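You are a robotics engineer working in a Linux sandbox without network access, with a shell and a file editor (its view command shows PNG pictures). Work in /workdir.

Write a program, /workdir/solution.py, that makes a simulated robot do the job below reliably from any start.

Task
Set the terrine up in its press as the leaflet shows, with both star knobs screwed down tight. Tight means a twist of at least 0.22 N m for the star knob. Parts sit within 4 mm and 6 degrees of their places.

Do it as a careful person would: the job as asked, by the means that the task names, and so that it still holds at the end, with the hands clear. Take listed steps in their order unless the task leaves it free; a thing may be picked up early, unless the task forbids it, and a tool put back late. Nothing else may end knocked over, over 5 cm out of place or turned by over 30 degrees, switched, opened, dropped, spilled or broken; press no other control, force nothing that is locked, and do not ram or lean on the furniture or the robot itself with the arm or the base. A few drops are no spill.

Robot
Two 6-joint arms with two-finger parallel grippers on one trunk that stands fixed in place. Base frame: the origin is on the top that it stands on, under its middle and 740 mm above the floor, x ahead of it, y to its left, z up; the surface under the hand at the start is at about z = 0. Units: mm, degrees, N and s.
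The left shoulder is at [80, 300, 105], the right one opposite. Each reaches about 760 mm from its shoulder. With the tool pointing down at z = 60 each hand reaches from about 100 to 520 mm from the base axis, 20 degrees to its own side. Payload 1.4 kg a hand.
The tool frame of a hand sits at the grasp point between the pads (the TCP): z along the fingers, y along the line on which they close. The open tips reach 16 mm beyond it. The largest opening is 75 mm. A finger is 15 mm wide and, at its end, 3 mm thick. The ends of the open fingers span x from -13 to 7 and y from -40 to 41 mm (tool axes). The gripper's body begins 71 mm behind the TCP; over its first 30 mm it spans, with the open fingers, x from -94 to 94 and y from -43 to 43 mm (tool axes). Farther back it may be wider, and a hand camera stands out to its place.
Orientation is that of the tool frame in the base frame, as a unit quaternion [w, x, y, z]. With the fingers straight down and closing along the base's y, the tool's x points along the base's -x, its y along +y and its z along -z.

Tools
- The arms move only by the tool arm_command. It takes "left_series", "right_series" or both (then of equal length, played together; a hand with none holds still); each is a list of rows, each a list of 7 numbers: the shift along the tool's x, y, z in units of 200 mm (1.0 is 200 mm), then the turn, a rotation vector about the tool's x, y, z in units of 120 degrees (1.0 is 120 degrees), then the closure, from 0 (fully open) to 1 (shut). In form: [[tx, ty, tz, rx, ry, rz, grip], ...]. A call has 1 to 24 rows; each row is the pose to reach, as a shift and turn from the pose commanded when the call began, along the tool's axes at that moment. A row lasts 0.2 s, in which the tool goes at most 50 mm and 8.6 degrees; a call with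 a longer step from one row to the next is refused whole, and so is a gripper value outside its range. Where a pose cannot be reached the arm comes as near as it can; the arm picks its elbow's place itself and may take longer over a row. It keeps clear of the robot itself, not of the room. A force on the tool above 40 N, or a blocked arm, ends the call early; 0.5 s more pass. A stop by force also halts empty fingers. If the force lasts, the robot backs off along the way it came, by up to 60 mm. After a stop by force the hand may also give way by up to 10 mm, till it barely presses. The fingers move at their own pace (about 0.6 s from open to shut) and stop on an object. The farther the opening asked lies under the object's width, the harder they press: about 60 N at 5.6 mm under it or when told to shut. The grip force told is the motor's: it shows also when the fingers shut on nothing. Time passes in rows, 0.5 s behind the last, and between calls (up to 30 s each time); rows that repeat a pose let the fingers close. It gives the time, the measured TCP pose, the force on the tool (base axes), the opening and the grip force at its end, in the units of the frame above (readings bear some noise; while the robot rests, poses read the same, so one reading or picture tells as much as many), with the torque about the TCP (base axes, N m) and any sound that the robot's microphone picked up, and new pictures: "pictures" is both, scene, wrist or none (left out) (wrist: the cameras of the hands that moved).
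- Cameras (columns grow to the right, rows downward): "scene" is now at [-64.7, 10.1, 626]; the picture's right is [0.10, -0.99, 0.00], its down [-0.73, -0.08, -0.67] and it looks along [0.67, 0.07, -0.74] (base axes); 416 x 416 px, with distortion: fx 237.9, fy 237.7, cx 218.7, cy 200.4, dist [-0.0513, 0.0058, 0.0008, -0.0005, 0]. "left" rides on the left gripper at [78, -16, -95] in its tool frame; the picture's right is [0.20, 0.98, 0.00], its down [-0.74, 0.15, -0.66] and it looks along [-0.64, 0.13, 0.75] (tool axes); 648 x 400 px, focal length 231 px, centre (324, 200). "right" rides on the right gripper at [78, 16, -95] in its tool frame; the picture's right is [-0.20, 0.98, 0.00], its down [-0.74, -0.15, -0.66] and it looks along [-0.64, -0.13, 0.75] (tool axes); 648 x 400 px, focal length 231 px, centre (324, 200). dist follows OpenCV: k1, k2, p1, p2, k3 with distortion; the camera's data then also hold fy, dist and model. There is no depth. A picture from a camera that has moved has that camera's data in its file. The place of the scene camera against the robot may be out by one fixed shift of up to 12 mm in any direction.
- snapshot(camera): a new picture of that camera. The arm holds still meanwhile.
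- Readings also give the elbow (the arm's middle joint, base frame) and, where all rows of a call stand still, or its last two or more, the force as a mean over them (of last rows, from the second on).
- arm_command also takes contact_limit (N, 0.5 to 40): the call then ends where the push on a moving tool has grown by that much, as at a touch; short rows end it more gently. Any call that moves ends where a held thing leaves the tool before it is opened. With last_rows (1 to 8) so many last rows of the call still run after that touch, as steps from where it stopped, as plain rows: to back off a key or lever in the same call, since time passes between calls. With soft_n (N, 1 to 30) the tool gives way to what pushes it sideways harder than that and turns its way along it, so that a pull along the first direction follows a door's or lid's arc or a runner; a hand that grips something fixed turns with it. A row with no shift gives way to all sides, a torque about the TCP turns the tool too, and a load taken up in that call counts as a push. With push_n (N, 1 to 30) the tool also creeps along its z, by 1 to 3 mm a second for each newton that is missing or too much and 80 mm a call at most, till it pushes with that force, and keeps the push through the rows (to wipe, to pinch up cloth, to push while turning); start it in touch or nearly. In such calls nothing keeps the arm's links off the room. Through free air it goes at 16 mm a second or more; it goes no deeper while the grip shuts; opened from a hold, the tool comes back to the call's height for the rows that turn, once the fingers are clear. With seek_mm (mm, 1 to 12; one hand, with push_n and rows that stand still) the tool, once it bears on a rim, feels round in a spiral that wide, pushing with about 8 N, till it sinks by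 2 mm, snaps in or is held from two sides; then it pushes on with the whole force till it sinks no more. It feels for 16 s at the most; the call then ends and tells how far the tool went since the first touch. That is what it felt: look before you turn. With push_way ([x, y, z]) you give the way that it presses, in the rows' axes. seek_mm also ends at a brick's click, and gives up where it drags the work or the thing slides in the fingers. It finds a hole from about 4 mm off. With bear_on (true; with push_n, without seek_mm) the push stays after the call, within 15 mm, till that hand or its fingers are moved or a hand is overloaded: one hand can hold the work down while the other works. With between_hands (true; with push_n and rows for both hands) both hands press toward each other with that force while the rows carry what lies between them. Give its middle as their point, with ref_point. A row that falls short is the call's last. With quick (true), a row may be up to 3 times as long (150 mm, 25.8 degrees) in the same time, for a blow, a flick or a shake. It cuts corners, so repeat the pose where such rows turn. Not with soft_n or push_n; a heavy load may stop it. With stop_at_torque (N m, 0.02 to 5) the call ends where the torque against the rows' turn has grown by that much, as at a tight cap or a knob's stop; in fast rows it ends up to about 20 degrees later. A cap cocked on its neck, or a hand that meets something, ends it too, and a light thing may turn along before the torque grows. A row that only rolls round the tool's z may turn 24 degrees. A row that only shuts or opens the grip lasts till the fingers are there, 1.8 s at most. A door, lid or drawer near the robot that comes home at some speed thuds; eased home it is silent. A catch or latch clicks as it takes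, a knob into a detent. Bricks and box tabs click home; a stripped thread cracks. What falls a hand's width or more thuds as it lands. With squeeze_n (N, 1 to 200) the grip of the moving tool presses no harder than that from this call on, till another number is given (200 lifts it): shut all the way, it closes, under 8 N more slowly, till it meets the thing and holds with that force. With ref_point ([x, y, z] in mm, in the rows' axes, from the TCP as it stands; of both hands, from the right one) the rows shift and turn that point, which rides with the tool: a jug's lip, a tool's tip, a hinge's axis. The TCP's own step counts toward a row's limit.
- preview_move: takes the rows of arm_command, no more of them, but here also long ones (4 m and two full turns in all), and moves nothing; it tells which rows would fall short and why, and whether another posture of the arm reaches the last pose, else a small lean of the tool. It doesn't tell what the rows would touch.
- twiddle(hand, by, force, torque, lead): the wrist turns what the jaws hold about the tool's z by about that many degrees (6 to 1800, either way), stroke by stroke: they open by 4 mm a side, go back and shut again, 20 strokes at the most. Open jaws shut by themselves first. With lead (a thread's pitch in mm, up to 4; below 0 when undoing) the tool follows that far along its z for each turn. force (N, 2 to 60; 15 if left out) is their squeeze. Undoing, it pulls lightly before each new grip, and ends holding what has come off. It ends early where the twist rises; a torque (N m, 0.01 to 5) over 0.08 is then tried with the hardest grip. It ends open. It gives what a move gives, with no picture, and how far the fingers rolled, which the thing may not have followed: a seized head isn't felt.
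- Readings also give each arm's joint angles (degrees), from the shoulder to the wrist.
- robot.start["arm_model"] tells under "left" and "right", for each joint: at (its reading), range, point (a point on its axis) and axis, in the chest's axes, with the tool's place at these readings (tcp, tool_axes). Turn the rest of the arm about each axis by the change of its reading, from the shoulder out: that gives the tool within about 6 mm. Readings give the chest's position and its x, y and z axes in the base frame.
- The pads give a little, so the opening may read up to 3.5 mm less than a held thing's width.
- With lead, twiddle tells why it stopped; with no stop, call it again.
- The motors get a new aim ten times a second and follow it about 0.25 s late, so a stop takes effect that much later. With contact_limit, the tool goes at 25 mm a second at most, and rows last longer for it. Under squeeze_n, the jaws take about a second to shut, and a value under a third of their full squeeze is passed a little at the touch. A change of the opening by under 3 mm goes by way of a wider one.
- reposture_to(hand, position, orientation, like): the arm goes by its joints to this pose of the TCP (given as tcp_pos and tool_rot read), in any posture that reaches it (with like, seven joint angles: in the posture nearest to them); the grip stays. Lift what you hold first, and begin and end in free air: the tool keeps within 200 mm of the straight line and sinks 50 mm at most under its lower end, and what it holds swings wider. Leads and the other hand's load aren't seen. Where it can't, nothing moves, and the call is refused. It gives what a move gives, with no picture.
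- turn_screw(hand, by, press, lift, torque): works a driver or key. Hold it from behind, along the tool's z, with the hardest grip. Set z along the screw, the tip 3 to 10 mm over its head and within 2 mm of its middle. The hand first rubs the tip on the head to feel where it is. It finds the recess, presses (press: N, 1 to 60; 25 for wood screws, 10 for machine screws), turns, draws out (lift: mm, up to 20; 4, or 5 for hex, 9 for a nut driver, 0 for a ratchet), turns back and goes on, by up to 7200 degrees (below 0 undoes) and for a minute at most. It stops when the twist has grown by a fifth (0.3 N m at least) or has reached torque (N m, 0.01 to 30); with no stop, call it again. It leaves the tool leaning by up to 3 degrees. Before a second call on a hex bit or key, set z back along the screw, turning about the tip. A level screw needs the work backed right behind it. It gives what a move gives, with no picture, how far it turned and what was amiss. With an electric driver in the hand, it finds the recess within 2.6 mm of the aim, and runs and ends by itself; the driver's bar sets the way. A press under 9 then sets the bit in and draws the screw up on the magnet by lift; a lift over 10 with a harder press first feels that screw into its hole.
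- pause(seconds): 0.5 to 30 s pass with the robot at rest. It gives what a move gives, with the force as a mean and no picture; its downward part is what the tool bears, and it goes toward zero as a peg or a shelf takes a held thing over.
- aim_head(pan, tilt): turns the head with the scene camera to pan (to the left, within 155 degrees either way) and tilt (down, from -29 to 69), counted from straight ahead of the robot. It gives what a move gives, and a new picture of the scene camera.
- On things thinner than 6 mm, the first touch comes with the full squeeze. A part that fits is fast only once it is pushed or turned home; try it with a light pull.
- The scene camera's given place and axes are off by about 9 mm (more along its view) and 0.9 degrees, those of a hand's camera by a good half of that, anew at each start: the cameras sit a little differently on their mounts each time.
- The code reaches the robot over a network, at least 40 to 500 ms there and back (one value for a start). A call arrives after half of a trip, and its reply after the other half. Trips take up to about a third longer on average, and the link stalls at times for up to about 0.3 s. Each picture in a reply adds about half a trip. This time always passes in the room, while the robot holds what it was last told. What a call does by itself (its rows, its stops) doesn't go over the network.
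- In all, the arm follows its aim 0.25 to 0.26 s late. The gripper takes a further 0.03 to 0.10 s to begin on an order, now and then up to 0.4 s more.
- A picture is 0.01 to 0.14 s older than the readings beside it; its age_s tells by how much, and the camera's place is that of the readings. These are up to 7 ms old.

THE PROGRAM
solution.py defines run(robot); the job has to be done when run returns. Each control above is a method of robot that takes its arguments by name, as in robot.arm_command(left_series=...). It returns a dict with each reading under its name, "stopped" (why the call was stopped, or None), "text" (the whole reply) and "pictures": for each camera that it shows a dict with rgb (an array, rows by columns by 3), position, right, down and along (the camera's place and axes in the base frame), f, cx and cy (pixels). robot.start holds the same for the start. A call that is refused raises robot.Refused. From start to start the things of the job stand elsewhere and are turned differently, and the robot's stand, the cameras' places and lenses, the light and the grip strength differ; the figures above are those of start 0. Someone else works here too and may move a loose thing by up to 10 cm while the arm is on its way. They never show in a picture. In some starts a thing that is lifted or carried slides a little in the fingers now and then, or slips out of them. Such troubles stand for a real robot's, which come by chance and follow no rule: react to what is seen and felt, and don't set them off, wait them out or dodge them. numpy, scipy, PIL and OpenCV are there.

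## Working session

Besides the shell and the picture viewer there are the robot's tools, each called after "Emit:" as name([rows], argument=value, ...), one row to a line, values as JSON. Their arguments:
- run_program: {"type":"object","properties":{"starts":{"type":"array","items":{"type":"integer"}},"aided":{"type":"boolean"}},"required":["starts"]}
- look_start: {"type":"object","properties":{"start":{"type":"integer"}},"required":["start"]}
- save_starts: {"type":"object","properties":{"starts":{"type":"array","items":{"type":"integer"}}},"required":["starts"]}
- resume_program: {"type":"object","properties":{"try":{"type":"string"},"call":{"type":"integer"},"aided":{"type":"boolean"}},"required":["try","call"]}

Start 0 reads:
time_s: 0.0
left_tcp_pos: [395.9, 295.1, 112.6]
left_tool_rot: [-0.01, -0.001, 1.0, -0.004]
left_wrist_force: [0.7, -0.5, -0.8]
left_wrist_torque: [-0.02, 0.01, -0.01]
left_gripper_width: 74.9
left_gripper_force: 0.1
left_joint angles: [0.6, 25.3, 0.0, 76.7, 79.2, 89.6, 0.7]
left_elbow: [193.1, 299.0, 344.0]
right_tcp_pos: [396.6, -295.2, 119.8]
right_tool_rot: [-0.017, 0.002, 1.0, 0.004]
right_wrist_force: [-0.1, -0.4, -0.8]
right_wrist_torque: [-0.01, -0.02, -0.01]
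right_gripper_width: 74.9
right_gripper_force: 0.0
right_joint angles: [0.5, 26.3, 0.0, 73.7, 82.0, 89.5, 0.6]
right_elbow: [197.1, -299.2, 342.1]
chest position: [-0.1, 0.1, 105.0]
chest axes: [[1.0, 0.0, 0.0], [0.0, 1.0, 0.0], [0.0, 0.0, 1.0]]
head pan, tilt: [6.0, 47.6]
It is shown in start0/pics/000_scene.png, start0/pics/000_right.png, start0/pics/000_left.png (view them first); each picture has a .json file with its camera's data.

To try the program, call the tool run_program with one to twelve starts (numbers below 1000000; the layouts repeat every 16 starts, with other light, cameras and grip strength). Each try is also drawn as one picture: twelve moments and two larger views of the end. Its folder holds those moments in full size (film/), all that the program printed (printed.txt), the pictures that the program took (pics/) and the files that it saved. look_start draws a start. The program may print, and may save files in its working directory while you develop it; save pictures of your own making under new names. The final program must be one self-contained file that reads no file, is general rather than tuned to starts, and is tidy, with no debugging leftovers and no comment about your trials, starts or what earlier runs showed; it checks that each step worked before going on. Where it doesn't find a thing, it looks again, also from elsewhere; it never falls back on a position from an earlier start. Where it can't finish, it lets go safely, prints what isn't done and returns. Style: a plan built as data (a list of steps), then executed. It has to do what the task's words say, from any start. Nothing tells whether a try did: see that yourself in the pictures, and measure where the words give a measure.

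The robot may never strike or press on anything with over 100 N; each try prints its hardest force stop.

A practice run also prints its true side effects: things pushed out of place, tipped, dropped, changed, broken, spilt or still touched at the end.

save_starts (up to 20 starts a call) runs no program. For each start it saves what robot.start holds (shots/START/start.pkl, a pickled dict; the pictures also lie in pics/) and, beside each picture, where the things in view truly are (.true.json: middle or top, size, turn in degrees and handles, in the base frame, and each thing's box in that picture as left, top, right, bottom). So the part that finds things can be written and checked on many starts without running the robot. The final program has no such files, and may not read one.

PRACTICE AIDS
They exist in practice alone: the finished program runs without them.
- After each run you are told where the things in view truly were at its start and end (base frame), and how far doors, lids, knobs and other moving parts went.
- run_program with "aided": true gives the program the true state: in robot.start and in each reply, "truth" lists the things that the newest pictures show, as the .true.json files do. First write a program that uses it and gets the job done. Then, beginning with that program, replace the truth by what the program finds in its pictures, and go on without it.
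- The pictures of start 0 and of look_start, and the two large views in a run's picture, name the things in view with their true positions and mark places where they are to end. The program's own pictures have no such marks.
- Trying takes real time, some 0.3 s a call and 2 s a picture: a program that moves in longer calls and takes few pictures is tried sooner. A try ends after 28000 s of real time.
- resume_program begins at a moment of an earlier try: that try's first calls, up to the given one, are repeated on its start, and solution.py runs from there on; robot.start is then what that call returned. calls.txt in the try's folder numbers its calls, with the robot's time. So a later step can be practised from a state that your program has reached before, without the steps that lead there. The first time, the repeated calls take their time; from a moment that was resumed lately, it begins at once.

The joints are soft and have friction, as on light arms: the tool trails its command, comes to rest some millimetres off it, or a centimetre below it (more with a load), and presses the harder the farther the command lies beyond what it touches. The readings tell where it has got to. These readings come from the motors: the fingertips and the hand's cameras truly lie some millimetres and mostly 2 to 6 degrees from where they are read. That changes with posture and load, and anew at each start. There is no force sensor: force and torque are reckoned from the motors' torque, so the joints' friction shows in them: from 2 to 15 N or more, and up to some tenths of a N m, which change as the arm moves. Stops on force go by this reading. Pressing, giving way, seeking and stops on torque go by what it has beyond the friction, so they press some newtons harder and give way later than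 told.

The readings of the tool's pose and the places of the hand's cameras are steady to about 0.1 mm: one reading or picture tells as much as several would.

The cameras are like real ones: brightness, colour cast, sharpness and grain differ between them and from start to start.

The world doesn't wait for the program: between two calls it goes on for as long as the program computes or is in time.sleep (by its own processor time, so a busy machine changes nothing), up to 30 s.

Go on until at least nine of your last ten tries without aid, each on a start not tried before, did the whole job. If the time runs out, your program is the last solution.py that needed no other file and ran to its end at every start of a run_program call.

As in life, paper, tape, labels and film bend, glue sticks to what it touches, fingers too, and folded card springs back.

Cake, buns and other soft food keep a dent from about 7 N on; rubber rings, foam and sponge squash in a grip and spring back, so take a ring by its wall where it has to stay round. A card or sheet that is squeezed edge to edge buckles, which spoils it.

```bash
cd /workdir; ls -laR . | head -50; cat start0/pics/*.json; nproc; free -g; python3 -V; pip list 2>/dev/null
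```

```text
.:
total 16
drwxr-xr-x  4 agent agent 4096 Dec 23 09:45 .
drwxr-xr-x 22 root  root  4096 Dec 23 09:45 ..
drwxr-xr-x  2 agent agent 4096 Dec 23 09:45 pics
drwxr-xr-x  3 agent agent 4096 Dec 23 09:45 start0

./pics:
total 8
drwxr-xr-x 2 agent agent 4096 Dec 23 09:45 .
drwxr-xr-x 4 agent agent 4096 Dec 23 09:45 ..

./start0:
total 12
drwxr-xr-x 3 agent agent 4096 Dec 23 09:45 .
drwxr-xr-x 4 agent agent 4096 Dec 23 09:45 ..
drwxr-xr-x 2 agent agent 4096 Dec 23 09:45 pics

./start0/pics:
total 992
drwxr-xr-x 2 agent agent   4096 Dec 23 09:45 .
drwxr-xr-x 3 agent agent   4096 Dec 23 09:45 ..
-rw-r--r-- 1 agent agent    196 Jan  1  1970 000_left.json
-rw-r--r-- 1 agent agent 328971 Jan  1  1970 000_left.png
-rw-r--r-- 1 agent agent    197 Jan  1  1970 000_right.json
-rw-r--r-- 1 agent agent 385724 Jan  1  1970 000_right.png
-rw-r--r-- 1 agent agent    273 Jan  1  1970 000_scene.json
-rw-r--r-- 1 agent agent 271381 Jan  1  1970 000_scene.png
{"position": [320.1, 279.6, 209.3], "right": [-0.2059, 0.9785, -0.0042], "down": [0.7512, 0.1608, 0.6402], "along": [0.6272, 0.1287, -0.7682], "f": 231.4, "cx": 324.0, "cy": 200.0, "age_s": 0.016}{"position": [321.8, -279.5, 217.4], "right": [0.2054, 0.9787, 0.0004], "down": [0.7594, -0.1596, 0.6306], "along": [0.6173, -0.1293, -0.7761], "f": 231.4, "cx": 324.0, "cy": 200.0, "age_s": 0.023}{"position": [-64.7, 10.1, 626.0], "right": [0.1047, -0.9945, 0.0], "down": [-0.7346, -0.0773, -0.6741], "along": [0.6704, 0.0706, -0.7387], "f": 237.9, "cx": 218.7, "cy": 200.4, "fy": 237.7, "dist": [-0.0513, 0.0058, 0.0008, -0.0005, 0], "model": "radial", "age_s": 0.035}2
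               total        used        free      shared  buff/cache   available
Mem:               3           0           3           0           0           3
Swap:              0           0           0
Python 3.13.15
```

View /workdir/start0/pics/000_scene.png

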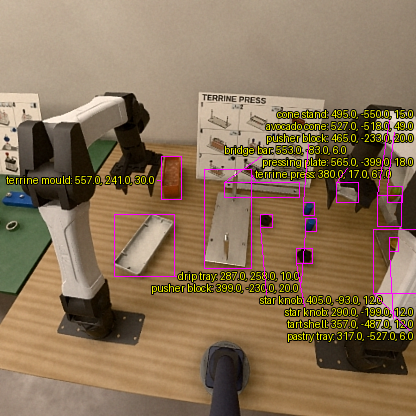

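View /workdir/start0/pics/000_right.png

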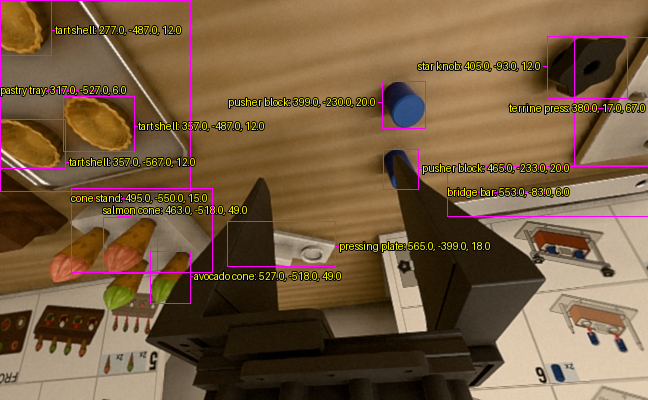

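View /workdir/start0/pics/000_left.png

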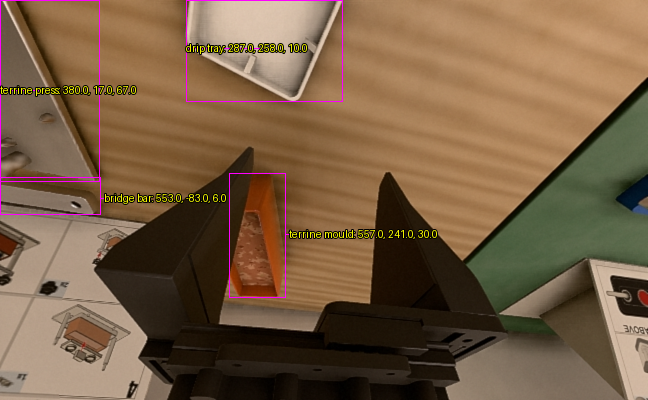

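Emit:
save_starts(starts=[0,1,2,3,4,5,6,7,8,9,10,11,12,13,14,15])

```text
shots/0: start.pkl, pics/000_scene.true.json, pics/000_right.true.json, pics/000_left.true.json
shots/1: start.pkl, pics/000_scene.true.json, pics/000_right.true.json, pics/000_left.true.json
shots/2: start.pkl, pics/000_scene.true.json, pics/000_right.true.json, pics/000_left.true.json
shots/3: start.pkl, pics/000_scene.true.json, pics/000_right.true.json, pics/000_left.true.json
shots/4: start.pkl, pics/000_scene.true.json, pics/000_right.true.json, pics/000_left.true.json
shots/5: start.pkl, pics/000_scene.true.json, pics/000_right.true.json, pics/000_left.true.json
shots/6: start.pkl, pics/000_scene.true.json, pics/000_right.true.json, pics/000_left.true.json
shots/7: start.pkl, pics/000_scene.true.json, pics/000_right.true.json, pics/000_left.true.json
shots/8: start.pkl, pics/000_scene.true.json, pics/000_right.true.json, pics/000_left.true.json
shots/9: start.pkl, pics/000_scene.true.json, pics/000_right.true.json, pics/000_left.true.json
shots/10: start.pkl, pics/000_scene.true.json, pics/000_right.true.json, pics/000_left.true.json
shots/11: start.pkl, pics/000_scene.true.json, pics/000_right.true.json, pics/000_left.true.json
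shots/12: start.pkl, pics/000_scene.true.json, pics/000_right.true.json, pics/000_left.true.json
shots/13: start.pkl, pics/000_scene.true.json, pics/000_right.true.json, pics/000_left.true.json
shots/14: start.pkl, pics/000_scene.true.json, pics/000_right.true.json, pics/000_left.true.json
shots/15: start.pkl, pics/000_scene.true.json, pics/000_right.true.json, pics/000_left.true.json
```

```bash
cd /workdir; ls -la shots/0 shots/0/pics; cat shots/0/pics/000_scene.true.json; python3 -c "
import pickle
s=pickle.load(open('shots/0/start.pkl','rb'))
for k,v in s.items():
    if k=='pictures':
        for c,p in v.items(): print(c,{a:(b.shape if hasattr(b,'shape') and b.size>10 else b) for a,b in p.items()})
    else: print(k,':',v)
"; python3 -c "import cv2,scipy,numpy,PIL;print(cv2.__version__,scipy.__version__,numpy.__version__,PIL.__version__)"; python3 -c "import matplotlib"; python3 -c "import torch"; python3 -c "import sklearn"; which gcc g++ cc
```

```text
shots/0:
total 2044
drwxr-xr-x  3 agent agent    4096 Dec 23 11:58 .
drwxr-xr-x 18 agent agent    4096 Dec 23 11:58 ..
drwxr-xr-x  2 agent agent    4096 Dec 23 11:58 pics
-rw-r--r--  1 agent agent 2079247 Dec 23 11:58 start.pkl

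shots/0/pics:
total 1004
drwxr-xr-x 2 agent agent   4096 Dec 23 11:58 .
drwxr-xr-x 3 agent agent   4096 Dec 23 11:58 ..
-rw-r--r-- 1 agent agent    196 Jan  1  1970 000_left.json
-rw-r--r-- 1 agent agent 338895 Jan  1  1970 000_left.png
-rw-r--r-- 1 agent agent   2344 Jan  1  1970 000_left.true.json
-rw-r--r-- 1 agent agent    197 Jan  1  1970 000_right.json
-rw-r--r-- 1 agent agent 381391 Jan  1  1970 000_right.png
-rw-r--r-- 1 agent agent   2594 Jan  1  1970 000_right.true.json
-rw-r--r-- 1 agent agent    273 Jan  1  1970 000_scene.json
-rw-r--r-- 1 agent agent 270118 Jan  1  1970 000_scene.png
-rw-r--r-- 1 agent agent   2614 Jan  1  1970 000_scene.true.json
{"time_s": 0.0, "things": [{"name": "terrine press", "centre": [380.0, 17.0, 67.0], "size": [270.0, 116.0, 134.0], "yaw": -2.0, "tilt": 0, "foot_top_z": [0.0, 134.0], "box": [204, 169, 251, 268]}, {"name": "drip tray", "centre": [287.0, 258.0, 10.0], "size": [190.0, 85.0, 20.0], "yaw": 164.0, "tilt": 0, "foot_top_z": [0.0, 20.0], "box": [114, 214, 174, 276]}, {"name": "terrine mould", "centre": [557.0, 241.0, 30.0], "size": [160.0, 56.0, 60.0], "yaw": -169.0, "tilt": 0, "foot_top_z": [0.0, 60.0], "box": [161, 156, 181, 199]}, {"name": "pressing plate", "centre": [565.0, -399.0, 18.0], "size": [151.0, 47.0, 36.0], "yaw": 59.0, "tilt": 0, "foot_top_z": [0.0, 36.0], "box": [336, 182, 358, 202]}, {"name": "bridge bar", "centre": [553.0, -83.0, 6.0], "size": [266.0, 28.0, 12.0], "yaw": -92.0, "tilt": 0, "foot_top_z": [0.0, 12.0], "box": [224, 182, 299, 197]}, {"name": "pusher block", "centre": [465.0, -233.0, 20.0], "size": [25.0, 25.0, 40.0], "yaw": -140.0, "tilt": 0, "foot_top_z": [0.0, 40.0], "box": [303, 202, 314, 215]}, {"name": "pusher block", "centre": [399.0, -230.0, 20.0], "size": [25.0, 25.0, 40.0], "yaw": 143.0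, "tilt": 0, "foot_top_z": [0.0, 40.0], "box": [305, 218, 316, 231]}, {"name": "star knob", "centre": [405.0, -93.0, 12.0], "size": [42.0, 40.0, 24.0], "yaw": -155.0, "tilt": 0, "foot_top_z": [0.0, 24.0], "box": [260, 214, 272, 227]}, {"name": "star knob", "centre": [290.0, -199.0, 12.0], "size": [42.0, 40.0, 24.0], "yaw": -136.0, "tilt": 0, "foot_top_z": [0.0, 24.0], "box": [296, 248, 312, 263]}, {"name": "tart shell", "centre": [357.0, -487.0, 12.0], "size": [50.0, 50.0, 16.0], "yaw": 124.0, "tilt": 0, "foot_top_z": [4.0, 20.0], "box": [389, 237, 398, 251]}, {"name": "salmon cone", "centre": [463.0, -518.0, 49.0], "size": [32.0, 32.0, 90.0], "yaw": 90.0, "tilt": 0, "foot_top_z": [4.0, 94.0]}, {"name": "tart shell", "centre": [277.0, -487.0, 12.0], "size": [50.0, 50.0, 16.0], "yaw": 90.0, "tilt": 0, "foot_top_z": [4.0, 20.0]}, {"name": "avocado cone", "centre": [527.0, -518.0, 49.0], "size": [32.0, 32.0, 90.0], "yaw": 90.0, "tilt": 0, "foot_top_z": [4.0, 94.0], "box": [387, 186, 402, 202]}, {"name": "pastry tray", "centre": [317.0, -527.0, 6.0], "size": [185.0, 185.0, 11.0], "yaw": -90.0, "tilt": 0, "foot_top_z": [0.0, 11.0], "box": [373, 229, 445, 293]}, {"name": "cone stand", "centre": [495.0, -550.0, 15.0], "size": [110.0, 110.0, 30.0], "yaw": -90.0, "tilt": 0, "foot_top_z": [0.0, 30.0], "box": [377, 195, 401, 226]}, {"name": "tart shell", "centre": [357.0, -567.0, 12.0], "size": [50.0, 50.0, 16.0], "yaw": 141.0, "tilt": 0, "foot_top_z": [4.0, 20.0]}]}stopped : None
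text : time_s: 0.0
left_tcp_pos: [395.9, 295.1, 112.6]
left_tool_rot: [-0.01, -0.001, 1.0, -0.004]
left_wrist_force: [0.7, -0.5, -0.8]
left_wrist_torque: [-0.02, 0.01, -0.01]
left_gripper_width: 74.9
left_gripper_force: 0.1
left_joint angles: [0.6, 25.3, 0.0, 76.7, 79.2, 89.6, 0.7]
left_elbow: [193.1, 299.0, 344.0]
right_tcp_pos: [396.6, -295.2, 119.8]
right_tool_rot: [-0.017, 0.002, 1.0, 0.004]
right_wrist_force: [-0.1, -0.4, -0.8]
right_wrist_torque: [-0.01, -0.02, -0.01]
right_gripper_width: 74.9
right_gripper_force: 0.0
right_joint angles: [0.5, 26.3, 0.0, 73.7, 82.0, 89.5, 0.6]
right_elbow: [197.1, -299.2, 342.1]
chest position: [-0.1, 0.1, 105.0]
chest axes: [[1.0, 0.0, 0.0], [0.0, 1.0, 0.0], [0.0, 0.0, 1.0]]
head pan, tilt: [6.0, 47.6]
time_s : 0.0
left_tcp_pos : [395.9, 295.1, 112.6]
left_tool_rot : [-0.01, -0.001, 1.0, -0.004]
left_wrist_force : [0.7, -0.5, -0.8]
left_wrist_torque : [-0.02, 0.01, -0.01]
left_gripper_width : 74.9
left_gripper_force : 0.1
left_joint angles : [0.6, 25.3, 0.0, 76.7, 79.2, 89.6, 0.7]
left_elbow : [193.1, 299.0, 344.0]
right_tcp_pos : [396.6, -295.2, 119.8]
right_tool_rot : [-0.017, 0.002, 1.0, 0.004]
right_wrist_force : [-0.1, -0.4, -0.8]
right_wrist_torque : [-0.01, -0.02, -0.01]
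right_gripper_width : 74.9
right_gripper_force : 0.0
right_joint angles : [0.5, 26.3, 0.0, 73.7, 82.0, 89.5, 0.6]
right_elbow : [197.1, -299.2, 342.1]
chest position : [-0.1, 0.1, 105.0]
chest axes : [[1.0, 0.0, 0.0], [0.0, 1.0, 0.0], [0.0, 0.0, 1.0]]
head pan, tilt : [6.0, 47.6]
scene {'position': array([-64.7,  10.1, 626. ]), 'right': array([ 0.1047, -0.9945,  0.    ]), 'down': array([-0.7346, -0.0773, -0.6741]), 'along': array([ 0.6704,  0.0706, -0.7387]), 'f': 237.9, 'cx': 218.7, 'cy': 200.4, 'fy': 237.7, 'dist': array([-0.0513,  0.0058,  0.0008, -0.0005,  0.    ]), 'model': 'radial', 'age_s': 0.035, 'rgb': (416, 416, 3)}
right {'position': array([ 321.8, -279.5,  217.4]), 'right': array([2.054e-01, 9.787e-01, 4.000e-04]), 'down': array([ 0.7594, -0.1596,  0.6306]), 'along': array([ 0.6173, -0.1293, -0.7761]), 'f': 231.4, 'cx': 324.0, 'cy': 200.0, 'age_s': 0.023, 'rgb': (400, 648, 3)}
left {'position': array([320.1, 279.6, 209.3]), 'right': array([-0.2059,  0.9785, -0.0042]), 'down': array([0.7512, 0.1608, 0.6402]), 'along': array([ 0.6272,  0.1287, -0.7682]), 'f': 231.4, 'cx': 324.0, 'cy': 200.0, 'age_s': 0.016, 'rgb': (400, 648, 3)}
arm_model : {'left': {'at': [0.55, 25.26, 0.0, 76.66, 79.24, 89.57, 0.68], 'range': [[-148.0, 173.0], [-88.0, 118.0], [0.0, 0.0], [2.0, 175.0], [-88.0, 88.0], [2.0, 178.0], [-118.0, 118.0]], 'point': [[60.0, 300.0, -40.9], [80.0, 299.8, 0.0], [80.0, 299.8, 0.0], [192.6, 298.7, 238.8], [444.7, 296.3, 246.9], [482.7, 295.9, 172.1], [442.5, 296.0, 137.6]], 'axis': [[0.0, 0.0, -1.0], [0.0096, 1.0, 0.0], [0.0, 0.0, 0.0], [0.0096, 1.0, 0.0], [0.0096, 1.0, 0.0], [0.9998, -0.0096, -0.0203], [0.0204, 0.0073, 0.9998]], 'slides': [False, False, False, False, False, False, False], 'tcp': [395.9, 295.0, 7.5], 'tool_axes': [[-0.9998, -0.0023, 0.0204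], [-0.0024, 1.0, -0.0073], [-0.0204, -0.0073, -0.9998]]}, 'right': {'at': [0.48, 26.29, 0.0, 73.65, 81.96, 89.48, 0.65], 'range': [[-148.0, 173.0], [-88.0, 118.0], [0.0, 0.0], [2.0, 175.0], [-88.0, 88.0], [2.0, 178.0], [-118.0, 118.0]], 'point': [[60.0, -300.0, -40.9], [80.0, -299.8, 0.0], [80.0, -299.8, 0.0], [196.9, -298.8, 236.7], [448.6, -296.7, 253.5], [485.6, -296.4, 178.2], [445.0, -296.5, 144.3]], 'axis': [[0.0, 0.0, 1.0], [-0.0084, 1.0, 0.0], [0.0, 0.0, 0.0], [-0.0084, 1.0, 0.0], [-0.0084, 1.0, 0.0], [-0.9994, -0.0084, 0.0333], [-0.0334, 0.0088, -0.9994]], 'slides': [False, False, False, False, False, False, False], 'tcp': [396.6, -295.2, 14.8], 'tool_axes': [[-0.9994, 0.0029, 0.0334], [0.0032, 1.0, 0.0087], [-0.0334, 0.0088, -0.9994]]}}
4.12.0 1.16.1 2.3.5 12.3.0Traceback (most recent call last):
  File "<string>", line 1, in <module>
    import matplotlib
ModuleNotFoundError: No module named 'matplotlib'
Traceback (most recent call last):
  File "<string>", line 1, in <module>
    import torch
ModuleNotFoundError: No module named 'torch'
Traceback (most recent call last):
  File "<string>", line 1, in <module>
    import sklearn
ModuleNotFoundError: No module named 'sklearn'
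which: no gcc in (/usr/local/sbin:/usr/local/bin:/usr/sbin:/usr/bin:/sbin:/bin)
which: no g++ in (/usr/local/sbin:/usr/local/bin:/usr/sbin:/usr/bin:/sbin:/bin)
which: no cc in (/usr/local/sbin:/usr/local/bin:/usr/sbin:/usr/bin:/sbin:/bin)
```

```bash
cd /workdir; mkdir -p dev v; python3 -c "
import cv2,numpy as np
for g in range(4):
    ims=[cv2.resize(cv2.imread(f'shots/{i}/pics/000_scene.png'),None,fx=2,fy=2,interpolation=cv2.INTER_CUBIC) for i in range(4*g,4*g+4)]
    cv2.imwrite(f'v/s{g}.png',np.vstack([np.hstack(ims[:2]),np.hstack(ims[2:])]))
"
```

```text
(no output)
```

View /workdir/v/s0.png

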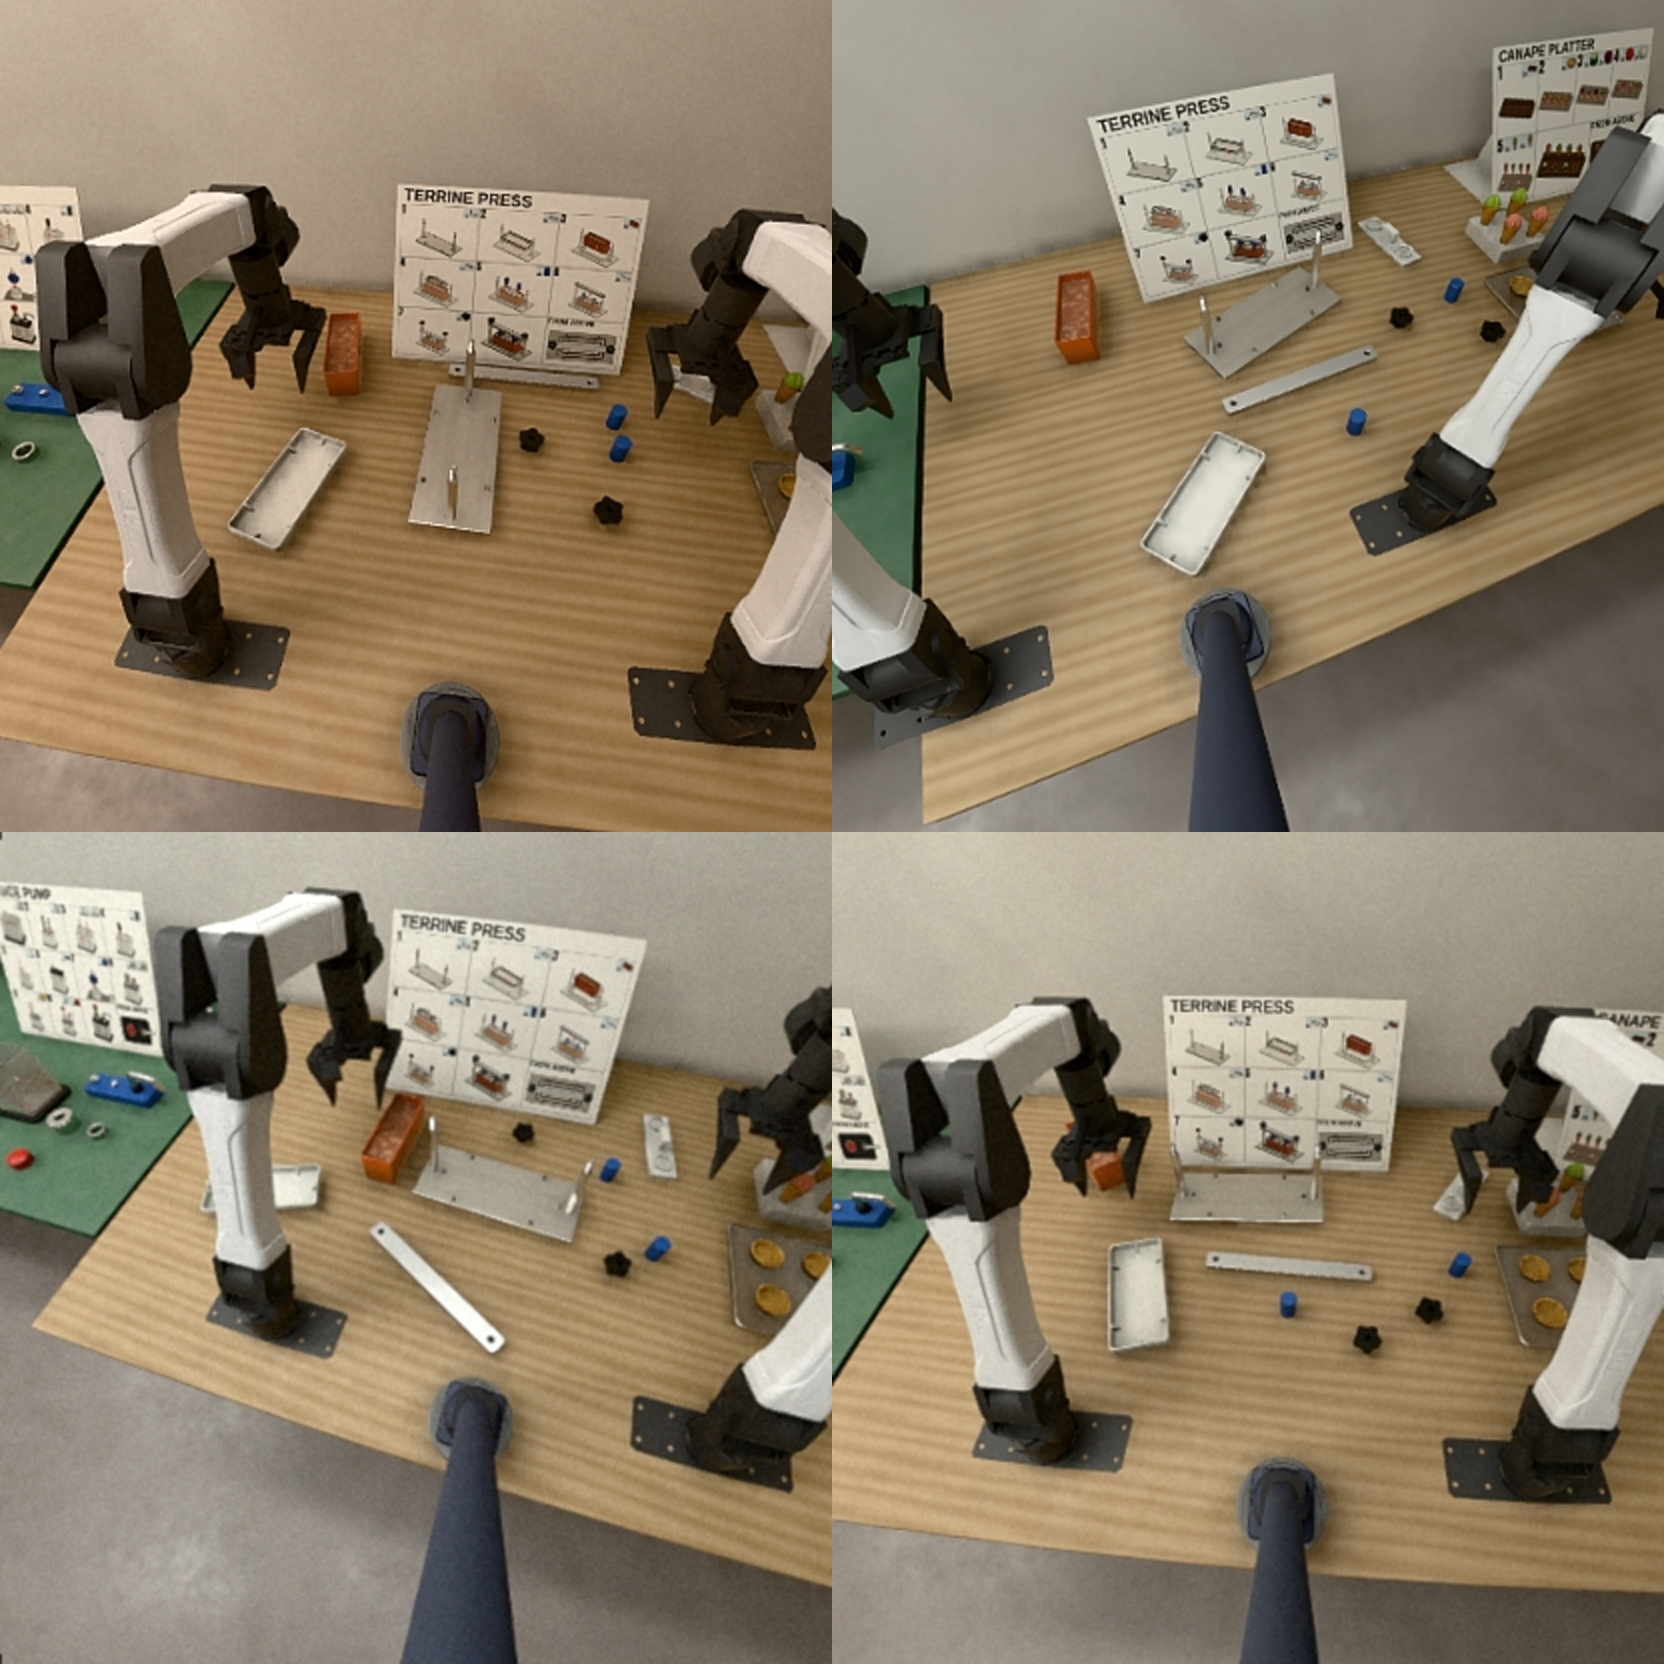

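```bash
cd /workdir; cat > dev/lay.py <<'E'
import json,glob,pickle,sys
for i in range(16):
    th={}
    for f in glob.glob(f'shots/{i}/pics/*.true.json'):
        for t in json.load(open(f))['things']:
            th[(t['name'],tuple(t['centre']))]=t
    s=pickle.load(open(f'shots/{i}/start.pkl','rb'))
    print(i,s['head pan, tilt'],s['left_tcp_pos'],s['right_tcp_pos'],s['pictures']['scene']['position'],s['pictures']['scene']['f'],s['pictures']['left']['f'],s['chest position'])
    o=[]
    for n in ['terrine press','drip tray','terrine mould','pressing plate','bridge bar','pusher block','star knob']:
        for k,t in th.items():
            if k[0]==n: o.append('%s(%d,%d,%d)'%(n.split()[-1],t['centre'][0],t['centre'][1],t['yaw']))
    print('    ',' '.join(o))
    print('    ',sorted(set(tuple(t['size']) for k,t in th.items() if k[0] in ['terrine press','drip tray','terrine mould','pressing plate','bridge bar','pusher block','star knob'])))
E
python3 dev/lay.py
```

```text
0 [6.0, 47.6] [395.9, 295.1, 112.6] [396.6, -295.2, 119.8] [-64.7  10.1 626. ] 237.9 231.4 [-0.1, 0.1, 105.0]
     press(380,17,-2) tray(287,258,164) mould(557,241,-169) plate(565,-399,59) bar(553,-83,-92) block(465,-233,-140) block(399,-230,143) knob(405,-93,-155) knob(290,-199,-136)
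     [(25.0, 25.0, 40.0), (42.0, 40.0, 24.0), (151.0, 47.0, 36.0), (160.0, 56.0, 60.0), (190.0, 85.0, 20.0), (266.0, 28.0, 12.0), (270.0, 116.0, 134.0)]
1 [-21.6, 56.9] [397.0, 295.1, 112.6] [188.5, -628.8, 116.7] [-82.2 -30.8 611.6] 238.2 231.4 [0.0, -0.0, 104.9]
     press(459,-220,-70) tray(173,-28,-48) mould(559,82,171) plate(571,-526,-172) bar(315,-229,-86) block(205,-267,-112) block(390,-556,131) knob(368,-435,162) knob(285,-566,-60)
     [(25.0, 25.0, 40.0), (42.0, 40.0, 24.0), (151.0, 47.0, 36.0), (160.0, 56.0, 60.0), (190.0, 85.0, 20.0), (266.0, 28.0, 12.0), (270.0, 116.0, 134.0)]
2 [16.2, 58.7] [397.8, 295.3, 113.9] [398.0, -295.6, 119.4] [-82.1  22.6 609. ] 213.0 231.4 [0.1, 0.1, 105.1]
     press(365,39,-95) tray(256,421,109) mould(410,237,-3) plate(551,-223,6) bar(172,99,59) block(451,-135,77) block(314,-217,-86) knob(499,23,-34) knob(273,-160,-144)
     [(25.0, 25.0, 40.0), (42.0, 40.0, 24.0), (151.0, 47.0, 36.0), (160.0, 56.0, 60.0), (190.0, 85.0, 20.0), (266.0, 28.0, 12.0), (270.0, 116.0, 134.0)]
3 [4.3, 52.2] [397.2, 294.7, 112.6] [396.8, -295.7, 119.0] [-70.2   6.8 618.6] 226.5 231.4 [0.0, -0.2, 105.1]
     press(490,87,92) tray(277,238,16) mould(570,393,38) plate(534,-308,-35) bar(342,8,88) block(353,-265,-168) block(265,5,16) knob(218,-110,35) knob(270,-205,23)
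     [(25.0, 25.0, 40.0), (42.0, 40.0, 24.0), (151.0, 47.0, 36.0), (160.0, 56.0, 60.0), (190.0, 85.0, 20.0), (266.0, 28.0, 12.0), (270.0, 116.0, 134.0)]
4 [-0.6, 60.2] [396.2, 294.8, 112.1] [396.7, -295.5, 119.2] [-81.3  -0.9 606.8] 192.8 231.4 [-0.0, 0.1, 105.1]
     press(393,-66,-91) tray(380,241,95) mould(648,221,-77) plate(562,-437,131) bar(186,-124,49) block(345,-372,-35) block(251,-301,34) knob(375,-271,-27) knob(468,-321,-49)
     [(25.0, 25.0, 40.0), (42.0, 40.0, 24.0), (151.0, 47.0, 36.0), (160.0, 56.0, 60.0), (190.0, 85.0, 20.0), (266.0, 28.0, 12.0), (270.0, 116.0, 134.0)]
5 [5.8, 53.4] [396.7, 294.8, 113.3] [397.5, -295.9, 119.5] [-72.    8.9 616.8] 209.6 231.4 [-0.2, 0.2, 104.9]
     press(297,-34,-171) tray(472,339,-90) mould(600,422,68) plate(599,-249,-55) bar(211,220,84) block(408,97,-130) block(456,81,-79) knob(507,157,29) knob(351,-176,-3)
     [(25.0, 25.0, 40.0), (42.0, 40.0, 24.0), (151.0, 47.0, 36.0), (160.0, 56.0, 60.0), (190.0, 85.0, 20.0), (266.0, 28.0, 12.0), (270.0, 116.0, 134.0)]
6 [15.0, 54.6] [401.6, 297.5, 127.2] [398.2, -295.3, 120.8] [-76.2  22.5 614.9] 212.9 231.4 [0.0, -0.1, 105.1]
     press(352,148,-106) tray(195,441,96) mould(577,431,-157) plate(463,-209,125) bar(205,126,-95) block(77,-23,-50) block(367,-55,45) knob(116,113,179) knob(343,-186,11)
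     [(25.0, 25.0, 40.0), (42.0, 40.0, 24.0), (151.0, 47.0, 36.0), (160.0, 56.0, 60.0), (190.0, 85.0, 20.0), (266.0, 28.0, 12.0), (270.0, 116.0, 134.0)]
7 [7.6, 51.9] [397.3, 295.3, 108.5] [397.8, -295.5, 118.4] [-70.3  11.9 619. ] 235.0 231.4 [0.0, 0.0, 104.9]
     press(458,21,90) tray(305,319,152) mould(494,326,-64) plate(449,-224,-76) bar(264,11,90) block(345,3,-41) block(290,-263,35) knob(345,82,-4) knob(184,-98,-113)
     [(25.0, 25.0, 40.0), (42.0, 40.0, 24.0), (151.0, 47.0, 36.0), (160.0, 56.0, 60.0), (190.0, 85.0, 20.0), (266.0, 28.0, 12.0), (270.0, 116.0, 134.0)]
8 [7.2, 58.5] [396.9, 295.0, 112.5] [397.9, -295.3, 119.3] [-79.4  10.2 609.2] 183.5 231.4 [-0.0, -0.0, 105.0]
     press(403,102,163) tray(264,340,165) mould(579,355,167) plate(465,-287,-95) bar(203,-53,-95) block(380,-125,6) block(382,-226,88) knob(173,-238,75) knob(597,-257,16)
     [(25.0, 25.0, 40.0), (42.0, 40.0, 24.0), (151.0, 47.0, 36.0), (160.0, 56.0, 60.0), (190.0, 85.0, 20.0), (266.0, 28.0, 12.0), (270.0, 116.0, 134.0)]
9 [13.4, 64.7] [398.0, 295.6, 126.6] [396.6, -295.3, 126.6] [-90.3  16.6 600.9] 239.0 231.4 [-0.1, 0.1, 105.2]
     press(313,117,-88) tray(232,411,-1) mould(421,465,97) plate(398,-177,-91) bar(127,98,-67) block(336,-85,135) block(153,-232,118) knob(74,-89,32) knob(258,-140,58)
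     [(25.0, 25.0, 40.0), (42.0, 40.0, 24.0), (151.0, 47.0, 36.0), (160.0, 56.0, 60.0), (190.0, 85.0, 20.0), (266.0, 28.0, 12.0), (270.0, 116.0, 134.0)]
10 [1.6, 62.1] [396.0, 295.3, 112.6] [397.3, -295.9, 119.2] [-84.2   2.2 604.2] 200.5 231.4 [0.2, 0.0, 105.1]
     press(295,-148,-162) tray(384,273,-101) mould(504,262,-99) plate(510,-348,-84) bar(258,196,-91) block(499,-124,0) block(350,-300,78) knob(296,-328,100) knob(433,60,167)
     [(25.0, 25.0, 40.0), (42.0, 40.0, 24.0), (151.0, 47.0, 36.0), (160.0, 56.0, 60.0), (190.0, 85.0, 20.0), (266.0, 28.0, 12.0), (270.0, 116.0, 134.0)]
11 [-0.1, 48.2] [397.5, 294.7, 112.0] [396.4, -294.8, 118.6] [-6.480e+01 -1.000e-01  6.251e+02] 216.9 231.4 [-0.1, 0.0, 105.0]
     press(322,-58,-90) tray(326,310,-73) mould(557,285,-93) plate(442,-367,-78) bar(162,43,92) block(339,-258,-24) block(459,-76,101) knob(465,-134,119) knob(357,-359,-98)
     [(25.0, 25.0, 40.0), (42.0, 40.0, 24.0), (151.0, 47.0, 36.0), (160.0, 56.0, 60.0), (190.0, 85.0, 20.0), (266.0, 28.0, 12.0), (270.0, 116.0, 134.0)]
12 [10.8, 55.2] [395.4, 295.1, 113.0] [397.6, -295.8, 118.8] [-75.5  16.1 613.9] 222.7 231.4 [-0.1, 0.0, 105.0]
     press(404,83,-92) tray(228,351,132) mould(531,273,93) plate(492,-226,95) bar(294,86,-87) block(427,-137,171) block(231,-92,-70) knob(157,109,148) knob(201,-200,-172)
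     [(25.0, 25.0, 40.0), (42.0, 40.0, 24.0), (151.0, 47.0, 36.0), (160.0, 56.0, 60.0), (190.0, 85.0, 20.0), (266.0, 28.0, 12.0), (270.0, 116.0, 134.0)]
13 [-16.4, 53.4] [396.6, 295.6, 112.5] [397.8, -294.9, 119.0] [-75.  -24.9 616.7] 196.4 231.4 [-0.1, -0.2, 105.0]
     press(383,-185,-99) tray(210,97,139) mould(563,175,-87) plate(468,-436,173) bar(254,-149,-88) block(502,-331,-109) block(491,-165,14) knob(157,-109,-172) knob(278,-438,72)
     [(25.0, 25.0, 40.0), (42.0, 40.0, 24.0), (151.0, 47.0, 36.0), (160.0, 56.0, 60.0), (190.0, 85.0, 20.0), (266.0, 28.0, 12.0), (270.0, 116.0, 134.0)]
14 [1.5, 48.0] [396.6, 295.5, 109.2] [398.5, -295.0, 118.7] [-64.7   2.5 625.4] 188.1 231.4 [0.0, 0.0, 105.1]
     press(313,103,-3) tray(235,288,43) mould(491,343,61) plate(375,-86,-6) bar(167,-191,-92) block(394,-177,-48) block(225,-134,114) knob(237,-235,145) knob(437,-301,97)
     [(25.0, 25.0, 40.0), (42.0, 40.0, 24.0), (151.0, 47.0, 36.0), (160.0, 56.0, 60.0), (190.0, 85.0, 20.0), (266.0, 28.0, 12.0), (270.0, 116.0, 134.0)]
15 [-9.3, 55.9] [395.6, 295.6, 116.0] [397.3, -289.8, 122.2] [-76.  -13.8 612.9] 229.3 231.4 [-0.1, 0.1, 105.2]
     press(390,-157,-89) tray(406,124,-86) mould(556,178,-75) plate(518,-260,76) bar(184,27,-60) block(405,-408,-39) block(256,-246,-133) knob(227,-149,33)
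     [(25.0, 25.0, 40.0), (42.0, 40.0, 24.0), (151.0, 47.0, 36.0), (160.0, 56.0, 60.0), (190.0, 85.0, 20.0), (266.0, 28.0, 12.0), (270.0, 116.0, 134.0)]
```

View /workdir/v/s1.png

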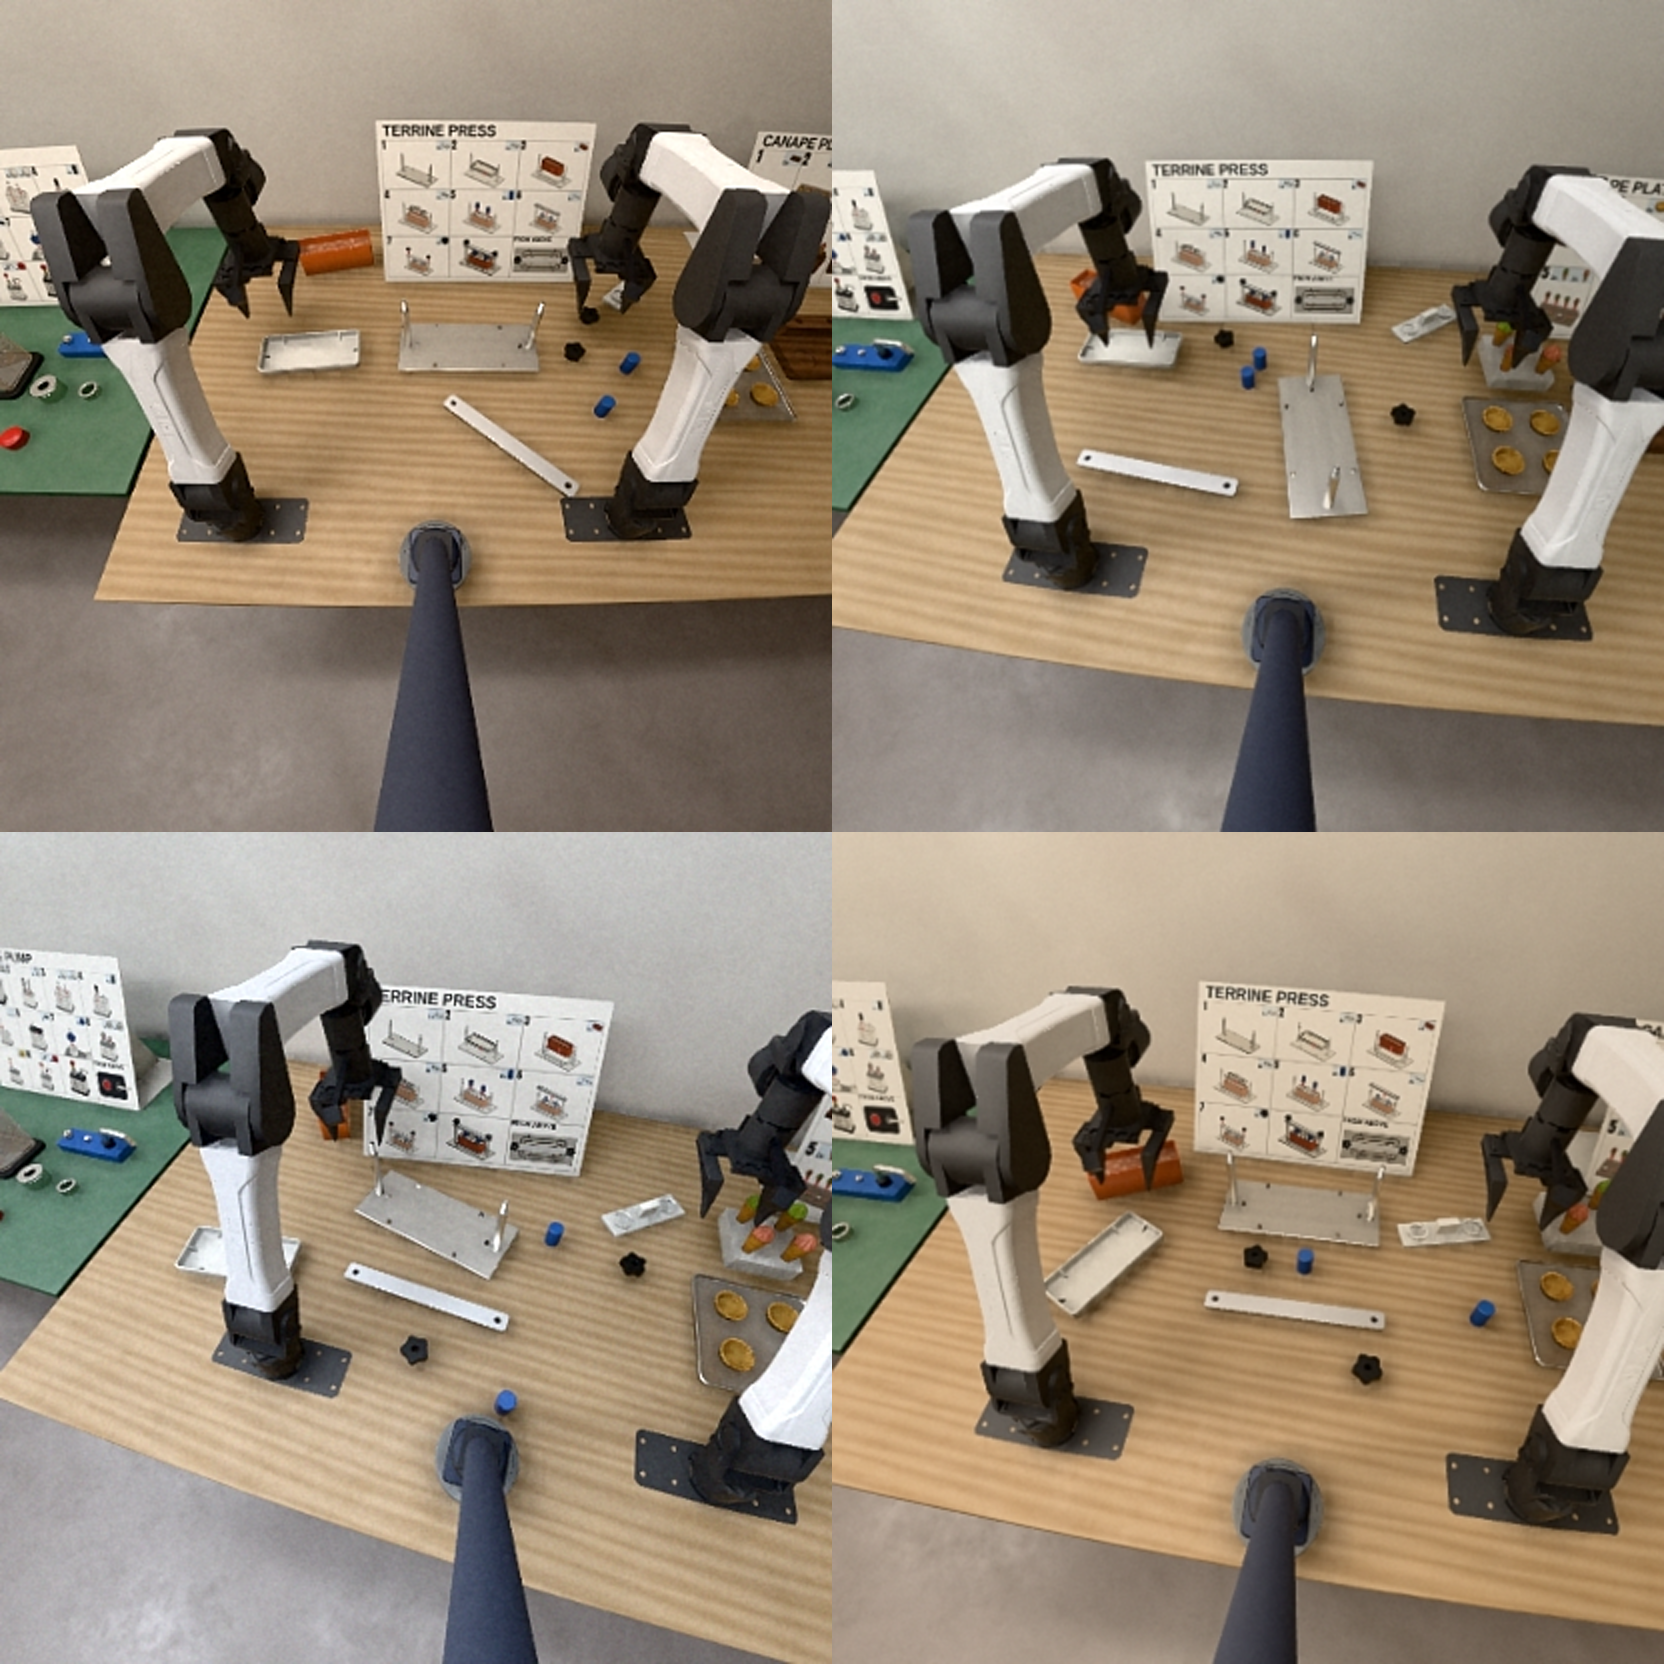

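```bash
cd /workdir; cat > solution.py <<'E'
import numpy as np, cv2, pickle, os
from scipy.spatial.transform import Rotation as Rot
def q2R(q): return Rot.from_quat([q[1],q[2],q[3],q[0]]).as_matrix()
R0=np.diag([-1.,1,-1])
def ori(yaw,tilt=0): return Rot.from_euler('z',yaw,degrees=True).as_matrix()@Rot.from_euler('y',-tilt,degrees=True).as_matrix()@R0
class Arm:
    def __init__(s,robot,side):
        s.r=robot;s.side=side
        s.p=np.array(robot.start[side+'_tcp_pos']);s.R=q2R(robot.start[side+'_tool_rot'])
    def go(s,p,R,g=0,**kw):
        p=np.array(p,float)
        while True:
            d=s.R.T@(p-s.p); rv=Rot.from_matrix(s.R.T@R).as_rotvec(degrees=True)
            n=int(max(np.linalg.norm(d)/35,np.linalg.norm(rv)/8))+1
            m=min(n,24)
            rows=[[*(d*i/n/200),*(rv*i/n/120),g] for i in range(1,m+1)]
            o=s.r.arm_command(**{s.side+'_series':rows},**kw)
            s.p=s.p+s.R@d*m/n; s.R=s.R@Rot.from_rotvec(rv*m/n,degrees=True).as_matrix()
            if m==n: break
        print('cmd',s.p.round(1),'err',(np.array(o[s.side+'_tcp_pos'])-s.p).round(1),Rot.from_matrix(q2R(o[s.side+'_tool_rot'])@s.R.T).as_rotvec(degrees=True).round(1),o['stopped'])
        return o
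def run(robot):
    print(os.getcwd(),[a for a in dir(robot) if not a.startswith('_')])
    o=robot.pause(seconds=1); print(o['text']); print(o.keys())
    o=robot.preview_move(right_series=[[0,0,0,0,0,0,0],[-2,0,0,0,0,0,0]]); print(o)
    A=Arm(robot,'right')
    o=A.go([400,-295,220],ori(0)); print(o['text'])
    o=robot.preview_move(right_series=[[0,0,0,0,0,0,0]]); print(o['text'])
    for y,z in [(-200,290),(-90,290),(20,290),(20,210),(-90,210),(-200,210)]:
        o=A.go([560,y,z],ori(0,50)); o=robot.snapshot(camera='right')
    print(o['text'])
    o=A.go([400,-295,220],ori(0))
    o=robot.aim_head(pan=0,tilt=55); print(o['text'])
    o=robot.reposture_to(hand='right',position=[400,-295,200],orientation=[0,0,1,0]); print(o['text'])
    o=robot.reposture_to(hand='left',position=[400,295,200],orientation=[0,0,1,0]); print(o['text'])
E
```

```text
(no output)
```

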